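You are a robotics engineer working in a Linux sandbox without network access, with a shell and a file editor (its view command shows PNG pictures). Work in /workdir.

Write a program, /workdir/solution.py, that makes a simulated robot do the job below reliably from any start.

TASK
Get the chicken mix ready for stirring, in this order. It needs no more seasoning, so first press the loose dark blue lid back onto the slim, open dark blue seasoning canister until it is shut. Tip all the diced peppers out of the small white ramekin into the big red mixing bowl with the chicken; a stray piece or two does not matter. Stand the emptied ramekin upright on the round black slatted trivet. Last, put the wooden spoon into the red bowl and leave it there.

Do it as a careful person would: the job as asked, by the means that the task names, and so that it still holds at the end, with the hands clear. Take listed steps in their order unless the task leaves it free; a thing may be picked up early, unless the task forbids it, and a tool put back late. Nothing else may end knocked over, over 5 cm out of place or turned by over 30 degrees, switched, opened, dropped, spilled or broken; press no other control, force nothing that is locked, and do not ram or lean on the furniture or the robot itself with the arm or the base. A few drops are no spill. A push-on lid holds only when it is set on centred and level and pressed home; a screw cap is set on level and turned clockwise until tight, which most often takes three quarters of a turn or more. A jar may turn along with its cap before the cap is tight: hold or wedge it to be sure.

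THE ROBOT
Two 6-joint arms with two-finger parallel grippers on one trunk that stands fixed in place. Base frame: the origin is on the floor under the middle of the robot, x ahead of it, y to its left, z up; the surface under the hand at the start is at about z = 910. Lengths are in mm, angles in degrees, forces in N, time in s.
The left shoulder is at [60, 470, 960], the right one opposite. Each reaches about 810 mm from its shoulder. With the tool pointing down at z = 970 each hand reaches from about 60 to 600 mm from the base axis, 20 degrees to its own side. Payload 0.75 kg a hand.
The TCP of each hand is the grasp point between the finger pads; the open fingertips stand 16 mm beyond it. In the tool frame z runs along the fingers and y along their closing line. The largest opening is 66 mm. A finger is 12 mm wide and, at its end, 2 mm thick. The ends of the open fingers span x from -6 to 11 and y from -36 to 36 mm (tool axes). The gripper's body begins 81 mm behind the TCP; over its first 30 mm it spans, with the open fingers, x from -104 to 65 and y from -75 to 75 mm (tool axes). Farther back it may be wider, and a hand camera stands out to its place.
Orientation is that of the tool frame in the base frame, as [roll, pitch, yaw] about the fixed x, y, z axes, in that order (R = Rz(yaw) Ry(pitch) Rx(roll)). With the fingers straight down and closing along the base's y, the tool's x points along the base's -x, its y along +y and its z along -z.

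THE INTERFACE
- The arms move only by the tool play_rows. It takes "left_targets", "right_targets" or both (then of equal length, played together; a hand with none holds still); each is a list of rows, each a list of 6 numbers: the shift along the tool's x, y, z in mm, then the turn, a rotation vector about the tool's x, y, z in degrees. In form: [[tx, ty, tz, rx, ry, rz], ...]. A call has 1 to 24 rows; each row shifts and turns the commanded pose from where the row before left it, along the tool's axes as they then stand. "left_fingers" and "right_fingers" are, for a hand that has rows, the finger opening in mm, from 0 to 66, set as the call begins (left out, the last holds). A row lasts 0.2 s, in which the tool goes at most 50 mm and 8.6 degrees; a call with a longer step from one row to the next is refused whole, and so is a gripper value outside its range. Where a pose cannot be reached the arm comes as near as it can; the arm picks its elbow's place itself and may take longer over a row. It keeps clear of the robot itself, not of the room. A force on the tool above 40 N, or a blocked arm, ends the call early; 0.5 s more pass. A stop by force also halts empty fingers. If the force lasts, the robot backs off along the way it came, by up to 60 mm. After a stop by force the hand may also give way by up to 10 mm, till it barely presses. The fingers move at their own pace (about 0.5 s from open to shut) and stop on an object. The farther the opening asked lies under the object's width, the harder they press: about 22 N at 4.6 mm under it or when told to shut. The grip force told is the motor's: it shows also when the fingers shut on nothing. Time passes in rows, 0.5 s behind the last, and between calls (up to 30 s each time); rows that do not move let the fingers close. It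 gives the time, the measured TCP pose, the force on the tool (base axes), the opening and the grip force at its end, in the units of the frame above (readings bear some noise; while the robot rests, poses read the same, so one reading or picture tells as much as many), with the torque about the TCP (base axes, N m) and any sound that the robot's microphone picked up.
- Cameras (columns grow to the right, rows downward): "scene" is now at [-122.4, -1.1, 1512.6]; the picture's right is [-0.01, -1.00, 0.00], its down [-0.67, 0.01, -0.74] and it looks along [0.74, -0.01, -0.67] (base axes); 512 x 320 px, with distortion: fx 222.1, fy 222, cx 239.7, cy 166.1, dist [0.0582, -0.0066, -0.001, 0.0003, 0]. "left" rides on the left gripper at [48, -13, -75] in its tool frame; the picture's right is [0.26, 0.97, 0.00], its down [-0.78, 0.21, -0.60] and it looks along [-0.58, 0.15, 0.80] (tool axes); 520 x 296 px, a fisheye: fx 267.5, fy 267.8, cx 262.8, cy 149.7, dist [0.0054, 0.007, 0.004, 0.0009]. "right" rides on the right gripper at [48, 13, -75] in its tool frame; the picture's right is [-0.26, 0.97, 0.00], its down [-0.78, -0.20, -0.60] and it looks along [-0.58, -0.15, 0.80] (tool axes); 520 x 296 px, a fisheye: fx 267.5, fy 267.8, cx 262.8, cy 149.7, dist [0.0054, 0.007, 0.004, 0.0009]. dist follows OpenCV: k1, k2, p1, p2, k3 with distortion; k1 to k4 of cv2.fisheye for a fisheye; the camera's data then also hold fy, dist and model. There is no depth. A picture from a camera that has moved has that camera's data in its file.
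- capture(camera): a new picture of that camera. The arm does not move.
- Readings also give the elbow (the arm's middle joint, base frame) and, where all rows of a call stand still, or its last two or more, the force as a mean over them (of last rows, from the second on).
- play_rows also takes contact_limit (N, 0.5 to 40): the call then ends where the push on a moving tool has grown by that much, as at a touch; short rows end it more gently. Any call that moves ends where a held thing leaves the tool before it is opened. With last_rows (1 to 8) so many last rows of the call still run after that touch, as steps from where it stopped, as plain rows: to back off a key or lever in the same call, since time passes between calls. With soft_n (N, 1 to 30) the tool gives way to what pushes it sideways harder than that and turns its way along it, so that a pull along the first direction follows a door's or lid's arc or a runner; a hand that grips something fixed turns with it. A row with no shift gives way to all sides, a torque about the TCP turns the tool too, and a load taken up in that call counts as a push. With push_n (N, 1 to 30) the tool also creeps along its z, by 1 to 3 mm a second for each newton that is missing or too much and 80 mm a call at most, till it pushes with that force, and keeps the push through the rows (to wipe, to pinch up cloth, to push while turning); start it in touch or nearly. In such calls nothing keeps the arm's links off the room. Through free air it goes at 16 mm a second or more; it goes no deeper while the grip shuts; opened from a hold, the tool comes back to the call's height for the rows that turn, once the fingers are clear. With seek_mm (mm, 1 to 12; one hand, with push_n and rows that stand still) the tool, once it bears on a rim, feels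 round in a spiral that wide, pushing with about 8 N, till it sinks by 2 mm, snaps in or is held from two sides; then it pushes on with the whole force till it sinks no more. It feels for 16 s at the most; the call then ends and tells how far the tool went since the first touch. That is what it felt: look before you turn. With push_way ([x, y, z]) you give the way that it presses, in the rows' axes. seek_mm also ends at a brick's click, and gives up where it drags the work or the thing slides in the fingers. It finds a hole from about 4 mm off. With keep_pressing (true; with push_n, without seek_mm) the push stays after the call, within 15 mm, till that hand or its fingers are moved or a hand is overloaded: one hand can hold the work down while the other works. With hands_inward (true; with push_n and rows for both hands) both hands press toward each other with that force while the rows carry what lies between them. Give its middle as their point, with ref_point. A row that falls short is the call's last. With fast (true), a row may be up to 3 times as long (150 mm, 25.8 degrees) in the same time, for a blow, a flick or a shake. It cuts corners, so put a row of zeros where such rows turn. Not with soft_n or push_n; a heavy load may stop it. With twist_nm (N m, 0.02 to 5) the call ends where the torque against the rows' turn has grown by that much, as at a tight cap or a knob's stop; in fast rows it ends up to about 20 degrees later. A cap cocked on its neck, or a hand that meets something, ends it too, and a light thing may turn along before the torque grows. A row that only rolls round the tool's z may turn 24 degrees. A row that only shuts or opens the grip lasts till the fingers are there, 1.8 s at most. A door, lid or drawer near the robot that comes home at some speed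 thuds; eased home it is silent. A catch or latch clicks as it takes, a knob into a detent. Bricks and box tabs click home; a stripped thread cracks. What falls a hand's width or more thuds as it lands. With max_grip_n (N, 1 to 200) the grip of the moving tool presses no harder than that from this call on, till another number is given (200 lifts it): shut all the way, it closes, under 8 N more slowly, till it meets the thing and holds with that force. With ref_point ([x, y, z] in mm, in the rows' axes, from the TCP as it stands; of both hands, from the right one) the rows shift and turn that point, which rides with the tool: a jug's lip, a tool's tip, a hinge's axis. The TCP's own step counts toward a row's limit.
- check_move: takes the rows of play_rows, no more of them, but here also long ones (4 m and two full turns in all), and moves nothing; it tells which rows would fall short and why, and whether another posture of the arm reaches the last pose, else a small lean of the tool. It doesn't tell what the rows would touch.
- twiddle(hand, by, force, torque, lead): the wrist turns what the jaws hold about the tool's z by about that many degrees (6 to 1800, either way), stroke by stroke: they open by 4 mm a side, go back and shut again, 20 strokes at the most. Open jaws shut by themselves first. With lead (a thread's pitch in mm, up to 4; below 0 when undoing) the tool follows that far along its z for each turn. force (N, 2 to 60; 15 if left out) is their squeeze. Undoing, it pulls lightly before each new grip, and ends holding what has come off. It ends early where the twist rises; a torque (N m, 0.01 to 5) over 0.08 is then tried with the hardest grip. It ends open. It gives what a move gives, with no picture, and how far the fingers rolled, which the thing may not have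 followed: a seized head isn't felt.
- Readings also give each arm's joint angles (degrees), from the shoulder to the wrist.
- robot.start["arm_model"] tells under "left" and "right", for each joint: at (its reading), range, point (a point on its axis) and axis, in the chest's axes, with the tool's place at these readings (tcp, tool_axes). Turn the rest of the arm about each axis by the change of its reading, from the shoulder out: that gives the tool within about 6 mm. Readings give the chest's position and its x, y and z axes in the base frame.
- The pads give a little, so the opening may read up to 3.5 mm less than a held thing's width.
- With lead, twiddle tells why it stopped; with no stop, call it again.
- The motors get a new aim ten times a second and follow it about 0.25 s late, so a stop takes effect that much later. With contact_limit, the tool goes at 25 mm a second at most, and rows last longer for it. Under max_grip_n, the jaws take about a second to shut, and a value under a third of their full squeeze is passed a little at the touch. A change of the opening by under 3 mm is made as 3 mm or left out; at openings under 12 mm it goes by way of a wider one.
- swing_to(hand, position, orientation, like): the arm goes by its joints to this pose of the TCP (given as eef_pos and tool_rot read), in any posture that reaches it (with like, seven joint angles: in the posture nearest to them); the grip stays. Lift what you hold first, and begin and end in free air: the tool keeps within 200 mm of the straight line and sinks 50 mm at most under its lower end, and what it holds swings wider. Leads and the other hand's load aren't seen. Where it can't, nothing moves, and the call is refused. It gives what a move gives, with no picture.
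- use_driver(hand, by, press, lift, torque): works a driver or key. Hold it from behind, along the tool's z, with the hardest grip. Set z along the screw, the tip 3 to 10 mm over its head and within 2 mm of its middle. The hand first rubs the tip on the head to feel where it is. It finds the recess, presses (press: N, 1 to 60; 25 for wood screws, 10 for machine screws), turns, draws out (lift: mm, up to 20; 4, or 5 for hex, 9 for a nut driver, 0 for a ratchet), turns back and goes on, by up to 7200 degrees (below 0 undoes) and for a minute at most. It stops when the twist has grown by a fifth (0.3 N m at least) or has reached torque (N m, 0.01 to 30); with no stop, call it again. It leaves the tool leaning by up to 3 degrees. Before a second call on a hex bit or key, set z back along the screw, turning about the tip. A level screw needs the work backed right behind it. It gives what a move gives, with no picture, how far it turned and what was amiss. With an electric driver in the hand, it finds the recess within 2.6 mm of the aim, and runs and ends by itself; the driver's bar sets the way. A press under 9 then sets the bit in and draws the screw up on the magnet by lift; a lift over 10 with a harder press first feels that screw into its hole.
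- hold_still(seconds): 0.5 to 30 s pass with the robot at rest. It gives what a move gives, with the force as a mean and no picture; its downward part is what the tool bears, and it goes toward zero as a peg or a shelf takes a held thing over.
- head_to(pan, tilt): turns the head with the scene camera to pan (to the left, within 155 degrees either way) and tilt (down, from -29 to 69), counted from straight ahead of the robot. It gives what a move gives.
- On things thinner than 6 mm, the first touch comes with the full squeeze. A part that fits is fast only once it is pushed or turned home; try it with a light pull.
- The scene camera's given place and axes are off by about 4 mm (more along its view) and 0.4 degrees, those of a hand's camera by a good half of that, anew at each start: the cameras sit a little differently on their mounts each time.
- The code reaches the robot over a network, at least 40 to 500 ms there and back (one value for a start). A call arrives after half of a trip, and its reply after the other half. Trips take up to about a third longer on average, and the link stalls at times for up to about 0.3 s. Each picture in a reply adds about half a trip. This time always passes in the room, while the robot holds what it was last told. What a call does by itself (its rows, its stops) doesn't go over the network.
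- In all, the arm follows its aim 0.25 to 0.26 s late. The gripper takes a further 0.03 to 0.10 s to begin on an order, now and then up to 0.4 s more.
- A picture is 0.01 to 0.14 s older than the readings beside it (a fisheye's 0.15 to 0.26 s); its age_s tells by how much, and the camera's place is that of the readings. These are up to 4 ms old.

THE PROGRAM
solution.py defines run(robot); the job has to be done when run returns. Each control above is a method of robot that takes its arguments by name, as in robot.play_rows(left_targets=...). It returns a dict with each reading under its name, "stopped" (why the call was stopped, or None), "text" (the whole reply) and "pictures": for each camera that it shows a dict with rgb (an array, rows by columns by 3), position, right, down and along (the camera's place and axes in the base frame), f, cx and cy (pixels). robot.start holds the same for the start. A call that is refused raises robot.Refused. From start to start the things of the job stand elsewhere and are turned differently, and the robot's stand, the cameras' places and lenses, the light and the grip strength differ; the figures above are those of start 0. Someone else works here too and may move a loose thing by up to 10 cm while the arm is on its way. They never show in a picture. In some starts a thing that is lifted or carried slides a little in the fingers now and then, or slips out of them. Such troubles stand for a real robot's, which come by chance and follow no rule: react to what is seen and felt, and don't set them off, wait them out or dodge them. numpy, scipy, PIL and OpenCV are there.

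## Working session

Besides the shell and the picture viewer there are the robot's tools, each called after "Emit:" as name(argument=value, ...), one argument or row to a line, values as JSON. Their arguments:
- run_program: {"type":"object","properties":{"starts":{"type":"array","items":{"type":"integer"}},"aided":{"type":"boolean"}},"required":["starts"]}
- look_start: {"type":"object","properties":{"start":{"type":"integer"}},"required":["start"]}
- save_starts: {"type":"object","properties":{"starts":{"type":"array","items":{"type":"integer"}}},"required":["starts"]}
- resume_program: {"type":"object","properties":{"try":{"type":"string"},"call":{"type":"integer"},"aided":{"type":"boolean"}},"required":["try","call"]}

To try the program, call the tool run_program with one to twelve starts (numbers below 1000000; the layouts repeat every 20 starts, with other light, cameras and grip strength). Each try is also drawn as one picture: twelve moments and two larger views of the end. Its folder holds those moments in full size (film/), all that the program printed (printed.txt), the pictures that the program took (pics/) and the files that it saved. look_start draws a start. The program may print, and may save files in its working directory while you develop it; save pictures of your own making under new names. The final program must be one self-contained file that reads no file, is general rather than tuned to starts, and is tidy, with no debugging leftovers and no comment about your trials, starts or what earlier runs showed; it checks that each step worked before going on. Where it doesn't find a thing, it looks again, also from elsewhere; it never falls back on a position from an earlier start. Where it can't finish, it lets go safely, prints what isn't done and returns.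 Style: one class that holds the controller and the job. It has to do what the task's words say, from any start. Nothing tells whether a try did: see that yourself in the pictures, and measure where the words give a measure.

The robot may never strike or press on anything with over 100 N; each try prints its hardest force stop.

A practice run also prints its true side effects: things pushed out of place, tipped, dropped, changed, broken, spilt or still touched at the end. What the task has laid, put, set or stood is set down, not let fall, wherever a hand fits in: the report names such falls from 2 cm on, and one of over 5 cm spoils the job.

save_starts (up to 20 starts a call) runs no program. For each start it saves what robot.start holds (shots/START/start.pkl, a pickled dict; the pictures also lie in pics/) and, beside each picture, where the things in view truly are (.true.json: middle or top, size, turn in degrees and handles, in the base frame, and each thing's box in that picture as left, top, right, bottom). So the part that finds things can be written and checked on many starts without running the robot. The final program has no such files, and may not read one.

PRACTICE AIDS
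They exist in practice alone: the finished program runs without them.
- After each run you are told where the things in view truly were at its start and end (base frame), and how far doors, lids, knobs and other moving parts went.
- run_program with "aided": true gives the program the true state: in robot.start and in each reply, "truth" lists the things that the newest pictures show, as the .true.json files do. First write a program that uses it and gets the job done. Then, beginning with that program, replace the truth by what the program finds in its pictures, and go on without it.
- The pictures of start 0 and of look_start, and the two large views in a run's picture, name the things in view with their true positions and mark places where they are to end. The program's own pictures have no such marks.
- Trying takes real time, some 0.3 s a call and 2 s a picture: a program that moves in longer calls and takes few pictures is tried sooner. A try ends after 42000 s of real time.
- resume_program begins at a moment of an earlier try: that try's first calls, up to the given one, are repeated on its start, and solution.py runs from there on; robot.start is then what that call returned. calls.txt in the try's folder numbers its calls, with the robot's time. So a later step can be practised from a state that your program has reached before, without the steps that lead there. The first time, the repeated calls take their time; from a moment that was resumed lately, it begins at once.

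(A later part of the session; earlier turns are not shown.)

```bash
cd /workdir/dev; sed -n 1,360p p3_job.py
```

```text
    # ---------------------------------------------------------------- finding things

    def views(self):
        """Pictures of the worktop for as long as they are wanted: from the head, then with it turned, then from the free hands."""
        yield self.look("scene")
        free = [hand for hand, arm in self.arm.items() if not arm.load]
        for hand in free:
            self.park(hand)
        for pan, tilt in ((0, 50), (-30, 45), (30, 45)):
            self.call("head_to", pan=pan, tilt=tilt)
            view = self.look("scene")
            self.call("head_to", pan=0, tilt=42)
            yield view
        for hand, ahead in product(free, (400.0, 520.0, 280.0)):
            pose = np.array([ahead, 0.5 * self.arm[hand].shoulder[1], CLEAR_HEIGHT]), leaning(0.0, 36.0, 180.0)
            self.travel(hand, *pose, self.choose(hand, [(0, None, [pose])])[1], fingers=66)
            view = self.look(hand)
            self.park(hand)
            yield view

    def survey(self, *names):
        """Finds things on the worktop, about their last places first."""
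        missing = list(names)
        for view in self.views():
            for name in tuple(missing):
                found = name in self.at and self.spot(view, name, self.at[name] * (1, 1, 0) + WORKTOP * Z, 150)
                found = found or self.spot(view, name, MIDDLE, 700)
                if found and (found.score > 0.8 or not view.on_hand):  # from close by, the real thing is unmistakable
                    self.surveyed[name] = found.pos = found.pos * (1, 1, 0) + WORKTOP * Z
                    self.note(name, found)
                    missing.remove(name)
            if not missing:
                return
        raise RuntimeError("can't see the " + " or the ".join(missing))

    def has_moved(self, name):
        """Whether the head's camera, looking past the arm, shows a big thing away from its last place."""
        found = self.spot(self.look("scene"), name, self.at[name], 130)
        if found and np.linalg.norm(found.pos - self.at[name]) > 22:
            self.note(name, found)
            return True
        return False

    def note(self, name, found):
        self.at[name], self.axes[name] = found.pos, found.rot

    def best_fit(self, view, name, starts, spread):
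        """The fit of a thing's outline that matches best, from these poses."""
        best = None
        for start, reaches in product(starts, ((10, 5, 3, 2), (20, 12, 6, 3, 2))):
            found = self.fit(view, lambda eye: self.outline(name, eye), *start, spread, reaches)
            if name == "ramekin":  # the bowl's rim can pass for the ramekin's, but it is red inside
                inside = found.pos + circle(41, 0, np.arange(0, 360, 3.0)) @ found.rot.T
                found.match *= 1 - ramp(self.share(view, "red", inside), 0.2, 0.8)
            best = found if not best or found.match > best.match else best
            if best.match > 0.9:
                break
        return best

    def sight(self, hand, name, search=0.0, view=None):
        """Measures a thing with a hand's camera, searching that far about its last place; gives how far it was off.

        The things stand level on the worktop, so what the picture says to the contrary goes to correct the arm."""
        view = view or self.look(hand)
        rim = (10.0 if name == "spoon" else SIZE[name][1]) * Z
        starts = [(self.at[name] + rim, self.axes["spoon"] if name == "spoon" else np.eye(3))]
        seen = search and self.spot(view, name, self.at[name], search)
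        if seen:
            starts += [(view.pos + far * (seen.pos + rim - view.pos), seen.rot) for far in (1.0, 1.15, 0.87)]
        elif search and name == "ramekin":  # when empty, it has no colour to be spotted by
            starts += [(starts[0][0] + (x, y, 0), np.eye(3)) for x, y in product((0, 22, -22, 44, -44), repeat=2)]
        shift, tilt = (10.0, 3.0) if search else (2.5, 1.0)
        found = self.best_fit(view, name, starts, [shift, shift, shift, tilt, tilt, 5.0 if name == "spoon" else 0.01])
        if found.match < (0.6 if search else 0.35):
            raise RuntimeError("the %s can't be made out" % name)
        pos, rot = self.pose(hand)
        point, axes = rot.T @ (found.pos - pos), rot.T @ found.rot
        if search and name != "spoon" and name in self.surveyed:
            place = self.surveyed[name] + rim
            moved = np.linalg.norm((found.pos - place)[:2]) > 35  # then only its height and tilt tell about the arm
            if not moved or found.match > 0.85:
                self.calibrate(hand, point, axes[:, 2], place, [1000.0 if moved else 12.0] * 2 + [2.5, 1.0, 1.0])
            pos, rot = self.pose(hand)
            view.pos, view.rot = self.camera_pose(hand)
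        found.pos, found.rot = pos + rot @ point - rim, rot @ axes
        off = np.linalg.norm(found.pos - self.at[name])
        self.note(name, found)
        return off

    def find(self, hand, name):
        """Sights a thing on arriving over it, looking again from higher up and either side if need be; gives how far it was off."""
        pos, rot = self.pose(hand)
        for aside in (0, 45, -45):
            if aside:
                self.move(hand, self.above(hand, pos + aside * rot[:, 1], rot, pos[2] + 40))
            with suppress(RuntimeError):
                off = self.sight(hand, name, 130)
                if off < 45:
                    return off
                break
        raise RuntimeError("the %s is not where it was" % name)

    # ---------------------------------------------------------------- holding things

    def hand_for(self, name):
        return "left" if self.at[name][1] > 0 else "right"

    def take_up(self, hand, name, opening, play, rim, axes=np.eye(3)):
        """Notes how a thing sits in the hand that has shut on it, the opening that frees it, and how it may swing about x and y."""
        arm, (pos, rot) = self.arm[hand], self.pose(hand)
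        self.surveyed.pop(name, None)
        arm.load = SimpleNamespace(name=name, opening=opening, play=play, taken_at=self.joints(hand) - arm.offsets,
                                   pos=rot.T @ (rim - pos), rot=rot.T @ axes)
        if not self.holds(hand):
            raise RuntimeError("the fingers have missed the %s" % name)

    def holds(self, hand):
        """Whether the fingers still have the thing; a grip that has gone slack is shut again first."""
        if self.now[hand + "_finger_force"] < 3.0:
            self.grip(hand, 0)
        return self.now[hand + "_width"] > 1.0 and self.now[hand + "_finger_force"] > 3.0

    def check_load(self, hand):
        """Looks how the held thing sits in the fingers now."""
        load = self.arm[hand].load
        if not self.holds(hand):
            raise RuntimeError("the %s has slipped out" % load.name)
        view = self.look(hand)
        pos, rot = self.pose(hand)
        swings = sorted({(x * load.play[0], y * load.play[1], 0) for x, y in product(range(-2, 3), range(-5, 6))}, key=np.linalg.norm)
        starts = [(pos + rot @ (PINCH + turn(swing) @ (load.pos - PINCH)), rot @ turn(swing) @ load.rot) for swing in swings]
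        spread = 5.0 if load.name == "ramekin" else 3.0
        found = self.best_fit(view, load.name, starts, [spread] * 5 + [spread if load.name == "spoon" else 0.01])
        if found.match > 0.5:
            load.pos, load.rot = rot.T @ (found.pos - pos), rot.T @ found.rot
        elif load.name == "lid":
            raise RuntimeError("the lid hangs askew in the fingers")
        return view

    def let_go(self, hand):
        """Opens the fingers and draws them away from the thing."""
        load, self.arm[hand].load = self.arm[hand].load, None
        self.grip(hand, load.opening)
        if self.now[hand + "_finger_force"] > 2.0:
            # The gripper leaves out very small changes, so the opening is asked for again from farther in.
            self.grip(hand, self.now[hand + "_width"] - 3.5)
            self.grip(hand, load.opening)
        pos, rot = self.pose(hand)
        away = -unit(rot[:, 2] * (1, 1, 0)) if load.name == "lid" else Z
        self.move(hand, (pos + 38 * away, rot), step=7)

    def put_back(self, hand):
        """Sets what the hand still holds down where it came from; what has slipped out is expected beneath the hand."""
        load = self.arm[hand].load
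        if self.holds(hand):
            taken_at = load.taken_at + self.arm[hand].offsets
            pos, rot, _ = self.forward(hand, taken_at)
            way = self.lifting_lid(hand, pos, rot)[::-1] if load.name == "lid" else [(pos + 12 * Z, rot)]
            if np.linalg.norm((self.pose(hand)[0] - way[0][0])[:2]) > 15:
                self.rise(hand, 1090.0, step=15)
                here, turned = self.pose(hand)
                if np.linalg.norm(turn_between(turned, rot)) > 60:  # a hand that has rolled over must go back the way it came
                    self.move(hand, (here, self.forward(hand, (self.joints(hand) + taken_at) / 2)[1]), (here, way[0][1]))
                self.move(hand, self.above(hand, *way[0], 1090.0), step=20)
            self.move(hand, *way, step=10)
            self.move(hand, (pos + Z, rot), step=3)
        pos, rot = self.pose(hand)
        self.at[load.name] = (pos + rot @ load.pos) * (1, 1, 0) + WORKTOP * Z
        self.let_go(hand)

    # ---------------------------------------------------------------- the lid
    # The lid is wider than the jaws open, so it is slid part way over the worktop's edge and taken by its faces.

    @staticmethod
    def raking(centre, heading, lean, ahead, up):
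        """The pose that has the fingertips so far beyond and above a point, to pull it against the heading."""
        rot = leaning(heading, lean)
        return centre + ahead * flat(heading) + up * Z - rot @ HEEL, rot

    @staticmethod
    def edgewise(hand, tips, heading, pitch):
        """The pose with the fingers nearly level, one above the other, and the camera on the upper side."""
        rot = leaning(heading, 90.0 - pitch, 90.0 if hand == "right" else -90.0)
        return tips - rot @ TIP, rot

    def lifting_lid(self, hand, pos, rot):
        """The way up and in from the edge, on which the hand comes level. Taken backwards, it lays even a drooping lid flat."""
        axis = np.sign(self.arm[hand].shoulder[1]) * rot[:, 0]
        return [(pos + (ahead, 0, up), turn(axis, tilt) @ rot) for ahead, up, tilt in ((0, 12, 0), (25, 28, 8), (45, 62, 16))]

    def put_lid_on(self):
        for _ in range(8):
            self.clear_hands()
            self.survey("canister", "bowl")
            hand, inside = self.hand_for("canister"), self.lid_inside()
            inward = abs(self.arm[hand].shoulder[1] - self.at["lid"][1])
            if inside < 22 and 210 < inward < 400:
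                self.take_lid(hand)
                return self.set_lid(hand)
            self.pull_lid(hand, (17 if inside < 60 and 210 < inward < 400 else 38) - inside)
        raise RuntimeError("the lid won't come to the worktop's edge")

    def lid_inside(self):
        """Finds the loose lid, and tells how far its middle lies behind the worktop's front edge, the last steep rise in brightness."""
        for view in self.views():
            self.hide(view, self.at["canister"] + np.vstack([rings(0, 33), rings(110, 33)]))
            seen = self.spot(view, "lid", MIDDLE, 700)
            top = seen and self.best_fit(view, "lid", [(seen.pos + 7 * Z, np.eye(3))], [3, 3] + [0.01] * 4)
            if top and top.match > 0.75:
                break
        else:
            raise RuntimeError("can't see the lid")
        lid = self.at["lid"] = self.surveyed["lid"] = top.pos - 7 * Z
        steps, sides = np.arange(170.0 - lid[0], 25.0), np.r_[-120:-44:5, 45:121:5]
        light = -self.sample(self.shade(view, "darkness"), self.project(view, lid + steps[:, None, None] * X + sides[:, None] * Y))
        rise = gaussian_filter1d(np.median(np.log(light + 0.02), axis=1), 2.0, order=1)
        steep = np.flatnonzero(rise > 0.02)
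        if not len(steep):
            raise RuntimeError("can't see the worktop's edge")
        steep = steep[steep > steep[-1] - 12]
        inside = -steps[steep[rise[steep].argmax()]]
        self.edge = lid[0] - inside
        return inside

    def lid_room(self, a, b):
        """The least gap between the lid and the canister or the bowl's foot, on the way from a to b."""
        way = np.linspace(a, b, 15)
        return min(np.hypot(*(way - self.at[name]).T[:2]).min() - apart for name, apart in (("canister", 67), ("bowl", 110)))

    def lid_shifts(self, hand, forward):
        """The free ways for the lid, with their costs: to the edge where the hand can get at it, or round what is in the way."""
        lid, shoulder = self.at["lid"], self.arm[hand].shoulder[1]
        places = [(20 * (inward < 235), np.array([lid[0] + forward, shoulder - np.sign(shoulder) * inward, lid[2]]))
                  for inward in (*range(240, 381, 35), np.clip(abs(shoulder - lid[1]), 220, 390))]
        goal = places[0][1]
        for place in lid + circle(80, 0, np.arange(90, 271, 30)):
            if place[0] > goal[0]:
                places.append((120 + 0.1 * np.linalg.norm(goal - place) + 2 * max(40 - self.lid_room(place, goal), 0), place))
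        return [(cost + 0.05 * np.linalg.norm(place - lid), place - lid) for cost, place in places
                if self.lid_room(lid, place) > min(self.lid_room(lid, lid) - 2, 12)]

    def pull_lid(self, hand, forward):
        """Pulls the lid on with the open fingers hooked behind it or, where there is no room for that, with the shut ones on it."""
        def options(hook, offsets):
            for (cost, shift), offset, lean in product(self.lid_shifts(hand, forward), offsets, range(0, 49, 12)):
                lid, heading = self.at["lid"], heading_of(-shift) + offset
                poses = [self.raking(lid + part * shift, heading, lean, 32 * hook, 0) for part in np.linspace(0, 1, 8)]
                cost += 0.3 * abs(offset) + 0.1 * lean + 70 * (1 - hook)
                yield cost, (hook, shift, heading, lean), [self.raking(lid, heading, lean, -10 - lean, 60), *poses]

        def at(part, ahead, up):
            return self.raking(self.at["lid"] + part * shift, heading, lean, ahead * hook, up)

        (hook, shift, heading, lean), q = self.choose(hand, [*options(1, range(-24, 25, 12)), *options(0, range(-120, 121, 30))])
        self.travel(hand, *self.raking(self.at["lid"], heading, lean, -10 - lean, 60), q, fingers=44)
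        if self.find(hand, "lid") < 22:
            self.move(hand, at(0, 38, 25), at(0, 38, 10), fingers=44 * hook)
            self.move(hand, at(0, 38, 0), step=4)
            for part in np.linspace(0, 1, 2 + int(np.linalg.norm(shift) / 45)):
                up = self.pose(hand)[0][2] - at(part, 29, 0)[0][2]
                self.move(hand, at(part, 29, max(up - (2 if hook else 5), -1)), step=4 + 0.04 * np.linalg.norm(shift))
            self.move(hand, at(1, 35, up + 3), at(1, 35, 28), step=10)
            self.at["lid"] = self.at["lid"] + shift

    def take_lid(self, hand):
        side = -np.sign(self.arm[hand].shoulder[1])

        def at(back, up, aside):
            return self.edgewise(hand, self.at["lid"] + turn(Z, -12 * side) @ (-back, aside * side, 3.5 + up), -12 * side, 14.0)

        _, q = self.choose(hand, [(0, None, [at(75, 35, 0), at(20, 0, 0)])])
        self.travel(hand, *at(75, 35, 0), q, fingers=66)
        view = self.look(hand)
        self.sight(hand, "lid", 80, view)
        upside_down = self.lid_shows_skirt(view)
        if self.at["lid"][0] > self.edge + 34:
            raise RuntimeError("the lid has been moved")
        self.settle(hand, *at(56, 18, 8), 1.5, 1, fingers=36)
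        self.sight(hand, "lid", 30)
        self.settle(hand, *at(44, 0, 7), 1.2, 2, fingers=24)
        self.sight(hand, "lid")
        self.settle(hand, *at(24, 0, 7), 1.0, 2, step=6)
        self.grip(hand, 0)
        pos, rot = self.pose(hand)
        tilt, tips = turn(rot[:, 0], 16.0 * side), pos + rot @ TIP
        centre = tilt @ ((self.at["lid"] - tips) * (1, 1, 0) + self.now[hand + "_width"] / 2 * Z)
        if upside_down:
            centre, tilt = centre - 7 * tilt[:, 2], tilt @ turn(X, 180)
        self.take_up(hand, "lid", 46, (8, 0), tips + centre, tilt)
        self.move(hand, *self.lifting_lid(hand, pos, rot), step=10)
        self.check_load(hand)

    def lid_shows_skirt(self, view):
        """Whether the lid lies upside down: the inside of its far skirt then makes a band much darker than its middle."""
        top, axes = self.at["lid"] + 7 * Z, self.axes["lid"]
        far = heading_of((top - view.pos) @ axes) + np.arange(-50.0, 51.0, 4.0)
        band, middle = (-np.median(self.sample(self.shade(view, "darkness"), self.project(view, top + points @ axes.T)))
                        for points in (circle(33, -2.5, far), circle(14, 0, far)))
        return band < 0.5 * middle

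    def set_lid(self, hand):
        """Lays the lid on the canister's rim, short of the middle so that the lower finger stays outside the wall."""
        load, (pos, start) = self.arm[hand].load, self.pose(hand)
        upside_down = (start @ load.rot)[2, 2] < 0
        lookout = (70, 80, 16) if upside_down else (20, 65)  # rolled over, the camera rides low and needs more distance

        def at(back, up, aside=0.0):
            rot = self.edgewise(hand, 0.0, heading, 5.0)[1] @ turn(Z, 180.0 * upside_down)
            rot = turn(np.degrees(np.cross(rot @ load.rot[:, 2], Z))) @ rot
            short = 35.0 + back - flat(heading) @ rot @ (load.pos - TIP)
            return self.at["canister"] + (110 + up) * Z - short * flat(heading) + rot @ (aside * X - load.pos), rot

        def sight_canister(search):
            view = self.check_load(hand)
            pos, rot = self.pose(hand)
            self.hide(view, pos + (load.pos + np.vstack([rings(0, 35), rings(-7, 35)]) @ load.rot.T) @ rot.T)
            return self.sight(hand, "canister", search, view)

        high, options = (pos + 10 * X) * (1, 1, 0) + (WORKTOP + 150) * Z, []
        for heading, roll in product(range(-40, 41, 10), (90, -90) if upside_down else (0,)):
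            way = [(high, start), (high, start @ turn(Z, roll)), at(*lookout)]
            options.append((0.2 * abs(heading), (heading, way), [*way, at(0, 7), at(30, 7)]))
        (heading, way), _ = self.choose(hand, options, self.joints(hand))
        self.move(hand, *way)
        if sight_canister(130) > 12:
            self.move(hand, at(*lookout))
            sight_canister(40)
        self.settle(hand, *at(0, 32), 1.5, 1)
        if upside_down:
            self.check_load(hand)
        else:
            sight_canister(0)
        for back in np.array([0, 4, 8]) + 2 * upside_down:
            self.settle(hand, *at(back, 7), 1.0, 2, step=5)
            height = self.pose(hand)[0][2]
            self.grip(hand, 22)
            if self.pose(hand)[0][2] < height + 2.5:
                return self.let_go(hand)
            self.grip(hand, 0)  # the lower finger has met the rim and lifted the hand
            self.move(hand, at(back, 17), at(back + 4, 17), step=4)
            self.check_load(hand)
        raise RuntimeError("the lower finger keeps meeting the canister's rim")

    def lid_is_on(self):
        """Whether the head's camera shows the canister with the lid on it rather than open."""
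        self.clear_hands()
        if "canister" not in self.at:
            return False
        place = self.at["lidded canister"] = self.at["canister"] * (1, 1, 0) + WORKTOP * Z
        if self.spot(self.look("scene"), "canister", place, 130):
            return False
        self.survey("lidded canister")
        self.at["canister"] = self.at["lidded canister"]
        return True

    def look_down_on_lid(self, hand):
        """Measures the lid on the canister from straight above; gives the shift that would centre it, if the rim shows beside it."""
        def over(heading):
            rot = leaning(heading, -22.0)
            return self.at["lid"] + 160 * Z - rot @ self.arm[hand].camera[0], rot
```

```bash
cd /workdir/dev; sed -n 360,700p p3_job.py; cat p9_run.py
```

```text
            return self.at["lid"] + 160 * Z - rot @ self.arm[hand].camera[0], rot

        self.at["lid"] = self.at["canister"] * (1, 1, 0) + (WORKTOP + 106.5) * Z
        bearing, around = self.bearing(hand, self.at["lid"]), np.arange(0, 360, 3.0)
        options = [(0.1 * abs(turned - 225), bearing + turned, [over(bearing + turned)]) for turned in range(0, 360, 15)]
        heading, q = self.choose(hand, options)
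        self.travel(hand, *over(heading), q, fingers=66)
        for _ in range(3):
            view, last = self.look(hand), self.at["lid"]
            seen = self.spot(view, "lid", last, 130)
            if not seen:
                raise RuntimeError("the lid is not on the canister")
            ray = seen.pos + 7 * Z - view.pos
            self.at["lid"] = view.pos + ray * (last[2] + 7 - view.pos[2]) / ray[2] - 7 * Z
            if np.linalg.norm(self.at["lid"] - last) < 25:
                break
            self.move(hand, over(heading))
        edges = [self.arc("coolness", 34.7, -2.0, around)]
        top = self.fit(view, lambda eye: edges, self.at["lid"] + 7 * Z, np.eye(3), [4, 4, 8, 2, 2, 0.01])
        if top.match < 0.3:
            raise RuntimeError("the lid is not on the canister")
        self.at["lid"], self.at["canister"] = top.pos - 7 * Z, top.pos - 113.5 * Z
        shifts = np.vstack([circle(radius, 0.0, around) for radius in np.arange(2, 23, 0.7)])
        centres = top.pos + shifts[:, None]
        rim, beyond = (self.sample(self.shade(view, "warmth"), self.project(view, centres + circle(radius, -5.5, around)))
                       for radius in (31.8, 35.0))
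        brass = ramp(rim - np.maximum(beyond, 0), 0.03, 0.18).sum(1)
        return shifts[brass > 0.9 * brass.max()].mean(0) if brass.max() > 7 else None

    def high_side(self, hand):
        """The heading of the side on which the lid rides high and bares the canister's brass rim, or None if none shows."""
        def beside(heading):
            rot = leaning(heading, 35.0)
            return self.at["lid"] + 22 * Z - 52 * flat(heading) - rot @ TIP, rot

        sides, bared = [], []
        for wanted in (80, -50):
            heading, q = self.choose(hand, [(abs(heading - wanted), heading, [beside(heading)]) for heading in range(-90, 91, 10)])
            self.travel(hand, *beside(heading), q)
            view = self.look(hand)
            facing = heading_of(view.pos - self.at["lid"]) + np.arange(-50.0, 51.0, 5.0)
            pixels = self.project(view, self.at["lid"] + circle(32.6, 0, facing) + np.arange(-9, 11, 0.25)[:, None, None] * Z)
            seen = self.sample(view.free, pixels, "constant").min(0) > 0.9
            sides.extend(facing[seen])
            bared.extend(0.25 * (self.sample(self.shade(view, "wood"), pixels) > 0.5).sum(0)[seen])
        if np.sum(bared) < 6:
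            return None
        headings = np.arange(0.0, 360.0, 5.0)
        expected = np.clip(0.5 + 6 * np.cos(np.radians(headings[:, None] - sides)), 0, 5)
        return headings[((np.minimum(bared, 5) - expected) ** 2).sum(1).argmin()]

    def nudge_lid(self, hand, shift):
        """Pushes the lid on by that shift with the edge of the shut fingers; much more would rock the canister and unseat the lid."""
        def at(ahead, up):
            corner, flare = (HEEL, 12.0) if roll else (TOE, 20.0)
            rot, overhang = leaning(heading_of(shift), lean, roll), 11 * np.tan(np.radians(max(flare - lean, 0)))
            return self.at["lid"] + up * Z + (ahead - 34.3 - overhang) * unit(shift) - rot @ corner, rot

        stroke, options = np.linalg.norm(shift) + 2.0, []
        for lean, roll in product(range(-15, 36, 10), (0, 180)):
            cost = 0.4 * abs(lean - (15 if roll else 25)) + 10 * (not roll)
            options.append((cost, (lean, roll), [at(10, 30), at(-10, -9), at(stroke, -6)]))
        (lean, roll), q = self.choose(hand, options)
        self.travel(hand, *at(10, 30), q, fingers=66)
        tilted = turn(np.cross(unit(shift), Z), min(3 + 0.6 * stroke, 10.5))
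        top = self.best_fit(self.look(hand), "lid", [(self.at["lid"] + 7 * Z, tilted)], [5, 5, 3, 2, 2, 0.01])
        if top.match < 0.45:
            raise RuntimeError("the lid can't be made out")
        self.at["lid"] = top.pos - 9 * Z
        self.move(hand, at(-11, 28), fingers=0, rest=3)
        self.settle(hand, *at(-9, -8), 1.0, 2, step=8)
        self.settle(hand, *at(stroke, -6), 1.2, 1, step=2)
        self.move(hand, at(stroke - 14, -7), step=2)
        self.at["canister"] = self.at["lid"] + shift - 106.5 * Z

    def press_lid(self, hand, most):
        """Presses on the lid's middle, ever harder up to that force, until it snaps home."""
        def at(up):
            rot = leaning(self.bearing(hand, self.at["lid"]), lean)
            return self.at["lid"] + (8 + up) * Z - rot @ HEEL, rot

        options = []
        for lean in (15, 25, 35):
            options.append((0.2 * lean, lean, [at(30), at(0)]))
        lean, q = self.choose(hand, options)
        self.travel(hand, *at(30), q, fingers=0)
        self.settle(hand, *at(10), 1.2, 2)
        self.move(hand, at(0), step=3)
        for force in (9, 15, 20, 23, 26, 29, 32):
            if self.snapped or force > most or np.linalg.norm(self.now[hand + "_ft_force"]) > 35:
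                break
            self.press(hand, *at(0), *np.linspace(force - 5, force, 5))
        self.move(hand, at(22), step=5)

    def shut_canister(self):
        if not self.snapped and not self.lid_is_on():
            self.put_lid_on()
        hand = self.hand_for("canister")
        presses = 0
        for _ in range(10):
            if self.snapped:
                return
            shift = self.look_down_on_lid(hand)
            if shift is None:
                heading = self.high_side(hand)
                if heading is None and presses % 3 < 2:
                    self.press_lid(hand, 32 if presses else 20)
                    presses += 1
                    continue
                presses += heading is None
                shift = 4 * flat(heading or 0.0)
            self.nudge_lid(hand, shift)
        raise RuntimeError("the lid has not snapped home")

    # ---------------------------------------------------------------- the ramekin
    # It is pinched by its wall, with the hand's camera looking into it, and is tipped by rolling the hand over.

    @staticmethod
    def pinch(foot, heading, side, up=0.0):
        """The pose that pinches the wall of a ramekin standing at 'foot', which then is on that side (left: 1) of the fingers."""
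        rot = leaning(heading, 45.0, 180.0)
        return foot + turn(Z, heading) @ (9.0, -46.0 * side, 58.0 - 19.0 + up) - rot @ TIP, rot

    def pouring(self, hand, start, rim, axes, lean=97.0):
        """The ways from the pose 'start' to tip a ramekin over the bowl, up to that lean; its rim and axes are given in the tool's."""
        bowl, shape = self.at["bowl"], rim + np.vstack([rings(0, 49), rings(-58, 45)]) @ axes.T
        bearing, side = self.bearing(hand, bowl), -np.sign(rim[1])
        for short, offset in product((0, 20, 40, 60), range(-90, 91, 15)):
            poses = []
            for part in np.linspace(0, 1, 7):
                rot = leaning(bearing + offset, 45 + (lean - 45) * part ** 1.5, 180 * (1 - side * part))
                height = WORKTOP + 112 - min((BODY @ rot.T)[:, 2].min() - 21, (shape @ rot.T)[:, 2].min() - 30 * (1 - 2 * part))
                poses.append(((bowl - short * (1.5 - part) * flat(bearing) - rot @ rim) * (1, 1, 0) + height * Z, rot))
            yield 0.5 * short + 0.1 * abs(offset), poses, [self.above(hand, *start, poses[0][0][2]), *poses]

    def standing(self, hand, start, rim, axes):
        """The ways to stand a held ramekin on the trivet, from the pose 'start'."""
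        level = turn(np.degrees(np.cross(start[1] @ axes[:, 2], Z))) @ start[1]
        for yaw in range(-120, 121, 15):
            rot = turn(Z, yaw) @ level
            pos = self.at["trivet"] + (18 + 58) * Z - rot @ rim
            outward = abs((pos - TOOL_LENGTH * rot[:, 2])[1]) - abs(self.arm[hand].shoulder[1])
            yield 0.1 * abs(yaw) + 0.3 * max(outward, 0), (pos, rot), [(pos * (1, 1, 0) + start[0][2] * Z, rot), (pos, rot)]

    def take_ramekin(self):
        def uses(grip):
            pos, rot = self.pinch(foot, *grip)
            return self.pouring(hand, (pos, rot), rot.T @ (foot + 58 * Z - pos), rot.T)

        hand = self.hand_for("ramekin")
        foot, options = self.at["ramekin"], []
        for offset, side in product(range(-100, 101, 10), (1, -1)):
            heading = self.bearing(hand, foot) + offset
            poses = [self.pinch(foot - 55 * flat(heading), heading, side, 70), self.pinch(foot, heading, side)]
            options.append((0.1 * abs(offset), (heading, side), poses))
        (heading, side), q = self.choose_grip(hand, options, uses)
        self.travel(hand, *self.pinch(foot - 55 * flat(heading), heading, side, 70), q, fingers=18)
        self.find(hand, "ramekin")
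        self.settle(hand, *self.pinch(self.at["ramekin"], heading, side, 33), 1.5, 1)
        self.sight(hand, "ramekin", 40)
        self.settle(hand, *self.pinch(self.at["ramekin"], heading, side, 25), 1.0, 2)
        self.move(hand, self.pinch(self.at["ramekin"], heading, side), step=5)
        self.grip(hand, 0)
        self.take_up(hand, "ramekin", 18, (9, 10), self.at["ramekin"] + 58 * Z)
        self.move(hand, self.pinch(self.at["ramekin"], heading, side, 20), step=5)
        self.check_load(hand)

    def peppers_left(self, hand):
        """The share of the upright ramekin's inside that is coloured; one piece makes about 0.01."""
        view, load = self.check_load(hand), self.arm[hand].load
        pos, rot = self.pose(hand)
        inside = np.vstack([circle(radius, 0.0, np.arange(0, 360, 100 / radius)) for radius in np.arange(1, 43, 1.7)])
        return self.share(view, "pepper", pos + (load.pos + inside @ load.rot.T) @ rot.T)

    def pour(self, hand, lean):
        """Rolls the ramekin over above the bowl, and back."""
        load = self.arm[hand].load
        for _ in range(3):
            poses, _ = self.choose(hand, self.pouring(hand, self.pose(hand), load.pos, load.rot, lean), self.joints(hand))
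            self.move(hand, self.above(hand, *self.pose(hand), poses[0][0][2]), poses[0], step=20, swing=4)
            if not self.has_moved("bowl"):
                break
        self.check_load(hand)
        self.tipped = True
        self.move(hand, *poses[1:], step=12, swing=3.5, rest=6)
        self.move(hand, *poses[-2::-1], step=20)

    def tip_peppers(self):
        self.clear_hands()
        self.survey("bowl", "trivet")
        if not self.tipped:  # from afar, the ramekin is known only by its peppers
            self.survey("ramekin")
        self.take_ramekin()
        hand = self.hand_for("ramekin")
        self.rise(hand, 1100.0, step=15)
        self.survey("bowl")
        for lean, allowed in ((97, 0.003), (120, 0.003), (130, 0.02)):  # a ramekin that has swung in the fingers needs more lean
            self.pour(hand, lean)
            if self.peppers_left(hand) < allowed:
                return
        raise RuntimeError("peppers are still in the ramekin")

    def stand_ramekin(self):
        hand = self.hand_for("ramekin")
        if not self.arm[hand].load:
            self.take_ramekin()
            self.rise(hand, 1100.0, step=15)
        load = self.arm[hand].load
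        self.check_load(hand)
        self.survey("trivet")
        for _ in range(3):
            (pos, rot), _ = self.choose(hand, self.standing(hand, self.pose(hand), load.pos, load.rot), self.joints(hand))
            self.move(hand, self.above(hand, pos, rot, self.pose(hand)[0][2]), step=25)
            if not self.has_moved("trivet"):
                break
        self.move(hand, (pos + 25 * Z, rot), step=20)
        self.check_load(hand)
        rot = turn(np.degrees(np.cross(rot @ load.rot[:, 2], Z))) @ rot
        self.lower(hand, self.at["trivet"] + (18 + 58) * Z - rot @ load.pos, rot, 12.0)
        self.at["ramekin"] = self.pose(hand)[0] + rot @ load.pos - 58 * Z
        self.let_go(hand)
        if self.sight(hand, "ramekin") > 20:
            raise RuntimeError("the ramekin doesn't stand where it was set")
        self.park(hand)
        if not self.spot(self.look("scene"), "ramekin on the trivet", self.at["trivet"], 130):
            raise RuntimeError("the ramekin is not on the trivet")

    # ---------------------------------------------------------------- the spoon

    def spoon_grip(self, along, flip, lean, roll, up=0.0):
        """The pose that holds the handle so far from the head, leaning along the handle and rolled about it."""
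        axes = turn(Z, heading_of(self.axes["spoon"][:, 0]))
        rot = axes @ turn(X, roll) @ leaning(0.0, lean, flip)
        return self.at["spoon"] + axes @ (-along, 0, 10) + (9.0 - TIP[2]) * rot[:, 2] - TIP[0] * rot[:, 0] + up * Z, rot

    def laying(self, hand, start, head, axes):
        """The ways to carry a held spoon over everything and lay it with its head on the food and its handle on the bowl's rim."""
        for yaw, roll, steeper in product(range(0, 360, 15), range(-45, 46, 15), (0, 8, 16)):  # a steeper spoon reaches farther
            rot = turn(Z, yaw) @ turn(Y, 20.0 + steeper) @ turn(X, roll) @ axes.T
            cost = 1.2 * abs(roll) + 6 * steeper + 0.03 * np.linalg.norm(turn_between(start[1], rot))
            for aside in (0, 30, -30, 55, -55):
                pos = self.at["bowl"] + turn(Z, yaw) @ (165 - np.sqrt(133 ** 2 - aside ** 2), aside, 63) - rot @ head
                poses = [self.above(hand, *start, pos[2] + 110), self.above(hand, pos, rot, pos[2] + 110), (pos, rot)]
                yield cost + 0.4 * abs(aside), poses, poses

    def take_spoon(self, hand):
        def uses(grip):
            pos, rot = self.spoon_grip(*grip)
            return self.laying(hand, (pos, rot), rot.T @ (self.at["spoon"] + 10 * Z - pos), rot.T @ self.axes["spoon"])

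        options = []
        for along, flip, lean, roll in product((88, 125), (0, 180), range(-30, 46, 15), range(-24, 25, 8)):
            grip = along, flip, lean, roll
            options.append((0.2 * (along - 88 + abs(lean)) + 0.8 * abs(roll), grip, [self.spoon_grip(*grip, up) for up in (60, 0)]))
        grip, q = self.choose_grip(hand, options, uses)
        self.travel(hand, *self.above(hand, *self.spoon_grip(*grip), 1030.0), q, fingers=28)
        self.find(hand, "spoon")
        self.settle(hand, *self.spoon_grip(*grip, 30), 1.5, 1)
        self.sight(hand, "spoon", 30)
        self.lower(hand, *self.spoon_grip(*grip, 3), 5.0)
        pos, rot = self.pose(hand)  # a rolled hand stands on one finger, and gets deeper as the fingers come together
        self.move(hand, (pos - 11 * abs(rot[2, 1]) * Z, rot), fingers=16, rest=2)
        self.grip(hand, 0)
        self.take_up(hand, "spoon", 28, (0, 7), self.at["spoon"] + 10 * Z, self.axes["spoon"])
        self.move(hand, self.spoon_grip(*grip, 30), step=6)
        self.check_load(hand)

    def spoon_is_in(self):
        self.clear_hands()
        self.survey("bowl")
        return self.spot(self.look("scene"), "spoon in the bowl", self.at["bowl"], 84) is not None

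    def lay_spoon(self):
        if self.spoon_is_in():
            return
        self.survey("spoon")
        hand = self.hand_for("spoon")
        self.take_spoon(hand)
        load = self.arm[hand].load
        self.rise(hand, 1100.0, step=20)
        self.check_load(hand)
        self.has_moved("bowl")
        for _ in range(3):
            poses, _ = self.choose(hand, self.laying(hand, self.pose(hand), load.pos, load.rot), self.joints(hand))
            self.move(hand, *poses[:2], step=25)
            if not self.has_moved("bowl"):
                break
        self.check_load(hand)
        self.lower(hand, *poses[2], 14.0)
        self.let_go(hand)
        if not self.spoon_is_in():
            raise RuntimeError("the spoon doesn't lie in the bowl")

    # ---------------------------------------------------------------- the job

    def clear_hands(self):
        """Sets down whatever is still held and takes both hands back to where they started."""
        for hand, arm in self.arm.items():
            for _ in range(3):
                try:
                    if arm.load:
                        self.put_back(hand)
                    self.park(hand)
                    break
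                except RuntimeError as trouble:
                    print("while clearing the %s hand: %s" % (hand, trouble))

    def attempt(self, words, step):
        """Tries a step up to six times, and tells whether it worked."""
        for _ in range(6):
            try:
                step()
                return True
            except RuntimeError as trouble:
                print("could not %s: %s" % (words, trouble))
                self.clear_hands()
        return False

    def run(self):
        steps = [("shut the canister", self.shut_canister), ("tip the peppers into the bowl", self.tip_peppers),
                 ("stand the ramekin on the trivet", self.stand_ramekin), ("put the spoon into the bowl", self.lay_spoon)]
        while steps and self.attempt(*steps[0]):
            steps.pop(0)
        self.clear_hands()
        print("not done: " + "; ".join(words for words, _ in steps) if steps else "done")


def run(robot):
    Cook(robot).run()
```

```bash
cd /workdir/runs/089_start1020; ls; cat printed.txt; sed -n 195,260p calls.txt | cut -c1-200; ls pics | tail -30; cat ../../dev/t_sp15.py; cat ../../dev/off.py; cat ../../dev/e23.py; cat ../../dev/dbg.py
```

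```text
calls.txt
film
film.png
pics
printed.txt
solution.py
could not put the spoon into the bowl: the right hand has no way to get there
could not put the spoon into the bowl: the right hand has no way to get there
could not put the spoon into the bowl: the right hand has no way to get there
could not put the spoon into the bowl: the right hand has no way to get there
could not put the spoon into the bowl: the right hand has no way to get there
could not put the spoon into the bowl: the right hand has no way to get there
not done: put the spoon into the bowl
195 284.9 s swing_to
196 286.7 s play_rows
197 287.9 s hold_still
198 288.1 s capture
199 289.9 s play_rows
200 291.1 s hold_still
201 291.3 s capture
202 292.6 s play_rows
203 293.9 s play_rows
204 294.9 s play_rows
205 296.0 s play_rows
206 297.1 s play_rows
207 298.6 s play_rows
208 299.5 s play_rows
209 300.7 s play_rows
210 302.2 s play_rows
211 303.9 s play_rows
212 305.1 s hold_still
213 305.3 s capture
214 308.4 s play_rows
215 309.6 s hold_still
216 309.7 s capture
217 311.6 s hold_still
218 311.8 s capture
219 313.5 s play_rows
220 314.4 s play_rows
221 318.1 s play_rows
222 319.6 s play_rows
223 322.1 s play_rows
224 324.0 s play_rows
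225 326.3 s play_rows
226 328.2 s swing_to
227 329.6 s play_rows
228 330.8 s hold_still
229 331.0 s capture
230 332.3 s hold_still
231 332.5 s capture
232 334.0 s hold_still
233 334.2 s capture
234 338.3 s swing_to
235 339.8 s play_rows
236 340.9 s hold_still
237 341.1 s capture
238 342.9 s play_rows
239 344.1 s hold_still
240 344.3 s capture
241 345.5 s play_rows
242 346.6 s play_rows
243 347.7 s play_rows
244 348.6 s play_rows
245 349.6 s play_rows
246 350.9 s play_rows
247 351.8 s play_rows
248 353.1 s play_rows
249 354.8 s play_rows
250 356.6 s play_rows
251 357.9 s hold_still
252 358.1 s capture
253 361.2 s play_rows
254 362.4 s hold_still
255 362.6 s capture
256 364.3 s hold_still
257 364.5 s capture
258 366.2 s play_rows
259 367.3 s play_rows
260 371.0 s play_rows
382_scene.json
382_scene.png
384_scene.json
384_scene.png
388_right.json
388_right.png
391_right.json
391_right.png
403_right.json
403_right.png
407_right.json
407_right.png
409_scene.json
409_scene.png
420_scene.json
420_scene.png
422_scene.json
422_scene.png
424_scene.json
424_scene.png
428_right.json
428_right.png
431_right.json
431_right.png
443_right.json
443_right.png
446_right.json
446_right.png
449_scene.json
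449_scene.png
exec(open('off.py').read())
import time
start=pickle.load(open('../shots/15/start.pkl','rb'))
c=Cook(types.SimpleNamespace(start=start)); c.edge=320
rng=np.random.default_rng(0)
class Stop(Exception): pass
def travel(*a,**k): raise Stop
c.travel=travel
og=c.choose_grip
def cg(h,o,u):
    g,q=og(h,o,u); print('   grip',g,'span %.0f'%np.linalg.norm(c.wrist(h,*c.spoon_grip(*g))),end=' ')
    cost,poses,_=next(c.ways(h,u(g),q)); print('lay cost %.0f pitch %.0f'%(cost,-np.degrees(np.arcsin((poses[2][1]@c.spoon_grip(*g)[1].T@c.axes['spoon'])[2,0]))),[round(np.linalg.norm(c.wrist(h,*p))) for p in poses],end=' '); return g,q
c.choose_grip=cg
for k in range(14):
    e=rng.normal(12,13,3)*(1,1,0)*(k>0)
    c.at=dict(canister=np.array([500,-180,910.])+e,bowl=np.array([500,50,910.])+e,trivet=np.array([440,460,910.])+e,ramekin=np.array([440,460,928.])+e,spoon=np.array([639,-353,910.])+e)
    c.axes['spoon']=turn(Z,-89+rng.normal(0,2)*(k>0)); t=time.time()
    try: c.take_spoon('right')
    except Stop: print('ok',e,'%.1f'%(time.time()-t))
    except RuntimeError as x: print(x,e,'%.1f'%(time.time()-t))
# offline helpers: load a run's views with the current code
import pickle, sys, types, numpy as np
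src = ''.join(open('/workdir/dev/' + f).read() for f in ('p0_head.py', 'p1_arm.py', 'p2_see.py', 'p3_job.py'))
exec(src)
np.set_printoptions(precision=1, suppress=True, linewidth=220)
def rv(R): return Rotation.from_matrix(R).as_rotvec(degrees=True)
def load(run):
    start, views = pickle.load(open('/workdir/runs/%s/views.pkl' % run, 'rb'))
    c = Cook(types.SimpleNamespace(start=start))
    out = []
    for cam, v, now, arms, truth, at in views:
        pic = dict(rgb=v.raw, f=v.focus[0], fy=v.focus[1], cx=v.centre[0], cy=v.centre[1], dist=v.dist, model='fisheye' if v.on_hand else 'x')
        w = Cook.view_of(pic, v.pos, v.rot); w.free = v.free.astype(np.float32); w.raw = v.raw
        out.append(types.SimpleNamespace(cam=cam, view=w, now=now, arms=arms, truth=truth, at=at))
    return c, out
def enter(c, s):
    c.now.update(s.now); c.at = dict(s.at)
    for h, (sk, l) in s.arms.items():
        c.arm[h].offsets = sk; c.arm[h].load = l and types.SimpleNamespace(**l)
class EXP(Dbg):
    def lower(s, hand, pos, rot, *a):
        l = s.arm[hand].load
        log('LOWER span %.0f' % np.linalg.norm(s.wrist(hand, pos, rot)), l and 'pitch %.0f' % -np.degrees(np.arcsin((rot @ l.rot)[2, 0])))
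        super().lower(hand, pos, rot, *a); s.st(hand, 'LOWERED'); s.look('scene'); log('LOWERED', s.tt('spoon'))
    def run(s):
        s.survey('canister', 'trivet'); s.edge = s.at['trivet'][0] - 120
        s.attempt('spoon', s.lay_spoon); s.clear_hands()

import pickle, builtins, os, traceback
np.set_printoptions(precision=1, suppress=True, linewidth=220)
_print = builtins.print
def log(*a):
    with open('log.txt', 'a') as f: _print(*a, file=f)
def print(*a): _print(*a); log('PRINT', *a)
def rv(R): return Rotation.from_matrix(R).as_rotvec(degrees=True)
TN = {'lidded canister': 'seasoning canister', 'lid': 'canister lid', 'canister': 'seasoning canister', 'ramekin': 'ramekin', 'bowl': 'mixing bowl', 'trivet': 'trivet', 'spoon': 'wooden spoon'}
class Dbg(Cook):
    n = 0; calls = 0; trace = []; long = 90; quiet = True
    def __init__(s, robot):
        s.truth = {}; s.pics = []; s.fits = []; s.tnote(robot.start)
        super().__init__(robot); s.fits = []
    def tnote(s, r):
        for t in r.get('truth') or []:
            if isinstance(t, dict) and 'name' in t: s.truth[t['name']] = t
    def T(s, n):
        t = s.truth.get(TN[n])
        if not t: return np.full(3, np.nan)
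        c = np.array(t['centre'], float)
        if n == 'lid' and c[2] > 1000: return c - 3.5 * Z
        if n == 'spoon': return c + 108.5 * flat(t['yaw']) - 12 * Z
        return c - SIZE[n.split()[-1]][1] / 2 * Z
    def tt(s, n):
        t = s.truth.get(TN[n]); return '%s %s tilt %s yaw %s' % (n, t['centre'], t['tilt'], t['yaw']) if t else ''
    def call(s, name, **a):
        r = super().call(name, **a); s.tnote(r); s.calls += 1
        if r['stopped']: log('   STOP', s.calls, name, r['stopped'][:s.long])
        extra = [l for l in r['text'].split('\n') if not l.startswith(('t:', 'left', 'right', 'chest', 'head ', 'taken', 'truth', 'stop'))]
        if extra: log('   TEXT', s.calls, extra)
        return r
    def view_of(s, picture, pos, rot):
        v = Cook.view_of(picture, pos, rot); v.raw = picture['rgb']; return v
    def look(s, c):
        for _, old, *_ in s.pics[-3:-2]: old.rgb = None; old.shades = {}; old.free = old.free.astype(np.uint8)
        v = super().look(c); s.pics.append((c, v, {k: x for k, x in s.now.items() if k not in ('pictures', 'text', 'truth')}, {h: (a.offsets, a.load and dict(vars(a.load))) for h, a in s.arm.items()}, dict(s.truth), dict(s.at))); s.fits = []; return v
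    def fit(s, view, outline, *a, **k):
        f = super().fit(view, outline, *a, **k)
        pts = np.vstack([p for _, p, _ in outline(f.rot.T @ (view.pos - f.pos))])
        s.fits.append((f.match, s.project(view, f.pos + pts @ f.rot.T), f.pos.copy(), f.rot)); return f
    def spot(s, view, name, near, reach):
        f = super().spot(view, name, near, reach); s.score = f.score if f else 0; s.last = f.pos if f else np.full(3, np.nan); return f
    def show(s, tag):
        v = s.pics[-1][1]; im = cv2.resize(v.raw[:, :, ::-1], None, fx=2, fy=2, interpolation=cv2.INTER_CUBIC)
        if s.fits:
            for a in max(s.fits, key=lambda f: f[0])[1]:
                if np.abs(a).max() < 2000: cv2.circle(im, tuple(int(round(k * 2 + .5)) for k in a), 1, (0, 255, 0), -1)
        cv2.imwrite('d%02d_%s.jpg' % (len(s.pics) - 1, tag), im)
    def st(s, h, tag=''):
        p, R = s.pose(h)
        log('%-12s c%d t=%.0f' % (tag, s.calls, s.now['t']), 'pos', p, 'lead', s.arm[h].aim[0] - p, 'F', np.array(s.now[h + '_ft_force']), 'w', s.now[h + '_width'], 'g', s.now[h + '_finger_force'], 'q', s.joints(h).round().astype(int))
    def survey(s, *names):
        super().survey(*names); log('survey c%d' % s.calls, *['%s %s %s' % (n, s.at[n][:2], (s.at[n] - s.T(n))[:2]) for n in names])
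    def sight(s, hand, name, search=0., view=None, *a, **k):
        s.score = 0; s.fits = []
        try:
            off = super().sight(hand, name, search, view, *a, **k); return off
        finally:
            s.show(name.split()[0]); log(' sight v%d' % (len(s.pics) - 1), name, s.at[name], 'err', s.at[name] - s.T(name), 'off', s.arm[hand].offsets, 'score %.2f' % s.score, 'match', '%.2f/%d' % (max([0] + [f[0] for f in s.fits]), len(s.fits)))
    def check_load(s, hand, *a, **k):
        l = s.arm[hand].load
        try: return super().check_load(hand, *a, **k)
        finally:
            s.show('held'); p, R = s.pose(hand)
            log(' load v%d' % (len(s.pics) - 1), l.name, l.pos, 'tilt', (R @ l.rot)[:2, 2] * 57.3, 'at', p + R @ l.pos, 'w', s.now[hand + '_width'], 'g', s.now[hand + '_finger_force'], 'match', '%.2f/%d' % (max([0] + [f[0] for f in s.fits]), len(s.fits)), '| true', s.tt(l.name), s.tt('canister') if l.name == 'lid' else '')
    def choose(s, hand, *a, **k):
        c, q = super().choose(hand, *a, **k); log(' choose', c if np.isscalar(c) or (isinstance(c, tuple) and len(c) == 4) else '', q.round()); return c, q
    def lower(s, hand, pos, rot, *a):
        c = s.calls; s.trace = []
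        try: super().lower(hand, pos, rot, *a)
        finally: log(' lower', s.calls - c, 'calls, end', s.pose(hand)[0] - pos, ' '.join('%.0f/%.1f/%.0f' % (w - pos[2], z - w, f) for w, z, f in s.trace))
    def peppers_left(s, hand):
        x = super().peppers_left(hand); log(' peppers %.3f' % x); return x
    def has_moved(s, n):
        a = s.at[n]; r = super().has_moved(n); log(' moved', n, r, s.last - a, 'score %.2f' % s.score); return r
    def lid_inside(s):
        i = super().lid_inside(); log(' inside %.1f true %.1f' % (i, s.T('lid')[0] - (s.T('bowl')[0] - 180)), s.at['lid'], 'score %.2f' % s.score, 'match %.2f' % s.fits[-1][0]); return i
    def travel(s, hand, *a, **k):
        super().travel(hand, *a, **k); s.st(hand, ' travel')
    def settle(s, hand, pos, rot, *a, **k):
        c = s.calls; s.first = None; super().settle(hand, pos, rot, *a, **k); s.quiet or log('   settle', s.calls - c, 'first', s.first - pos, 'end', s.pose(hand)[0] - pos)
    def move(s, hand, *p, **k):
        r = super().move(hand, *p, **k); s.first = s.pose(hand)[0]; s.trace.append((p[-1][0][2], s.first[2], s.now[hand + '_ft_force'][2]))
        if np.linalg.norm(s.first - p[-1][0]) > 4 and not r: log('   move miss', s.first - p[-1][0])
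        return r
    def grip(s, hand, o):
        super().grip(hand, o); s.st(hand, ' grip %.0f' % o)
    def press(s, hand, pos, rot, *f):
        super().press(hand, pos, rot, *f); s.st(hand, ' press %d' % f[-1])
    def mark(s, hand, tag):
        s.look(hand); s.show(tag); l, c = (s.truth[TN[n]] for n in ('lid', 'canister'))
        log(' mark v%d' % (len(s.pics) - 1), tag, 'lid-can', np.array(l['centre']) - c['centre'], 'tilt', l['tilt'], 'can', c['centre'], c['tilt'])
    def lid_shows_skirt(s, v):
        r = super().lid_shows_skirt(v); log(' upside down', r); return r
    def lidstate(s):
        l, c = (s.truth[TN[n]] for n in ('lid', 'canister')); d = np.array(l['centre']) - c['centre']
        return 'lid-can %d,%d,%d t%d high %.0f can %d,%d' % (*d, l['tilt'], heading_of(-d) % 360, *c['centre'][:2])
    def look_down_on_lid(s, hand):
        r = None
        try: r = super().look_down_on_lid(hand); return r
        finally: s.show('down'); log('LID down v%d c%d' % (len(s.pics) - 1, s.calls), 'shift', r if r is None else r[:2], 'err', (s.at['lid'] - s.T('lid')), 'match %.2f' % max([0] + [f[0] for f in s.fits]), 'score %.2f' % s.score, s.lidstate())
    def nudge_lid(s, hand, shift):
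        try: super().nudge_lid(hand, shift)
        finally: s.show('nudge'); log('LID nudge v%d' % (len(s.pics) - 1), 'err', s.at['lid'] - s.T('lid'), 'match %.2f' % max([0] + [f[0] for f in s.fits]))
    def choose_grip(s, hand, *a):
        import time; t = time.time(); g, q = super().choose_grip(hand, *a); log(' grip choice', np.round(g), q.round(), '%.1fs' % (time.time() - t)); return g, q
    def high_side(s, hand):
        h = super().high_side(hand); log('LID high', h); return h
    def save(s):
        for c, v, *_ in s.pics: v.rgb = None; v.shades = {}; v.free = v.free.astype(np.uint8)
        pickle.dump((s.robot.start, s.pics), open('views.pkl', 'wb'))
def run(robot):
    j = EXP(robot)
    try: j.run()
    except Exception: log(traceback.format_exc()[-700:])
    log('END t=%.0f calls %d' % (j.now['t'], j.calls), *[j.tt(n) for n in list(TN)[1:]]); j.save()
EXP = Dbg
class Resumed:
    """mix-in: carries on from a moment of an earlier try"""
    def __init__(s, robot):
        import types
        start, views = pickle.load(open('/workdir/runs/%s/views.pkl' % s.origin, 'rb'))
        s.real = robot
        super().__init__(types.SimpleNamespace(start=start))
        s.robot = types.SimpleNamespace(start=start, Refused=robot.Refused, **{n: getattr(robot, n) for n in ('play_rows', 'capture', 'swing_to', 'head_to', 'hold_still')})
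        s.now.update(robot.start)
        for h, a in s.arm.items(): a.aim = s.reading(h)
```

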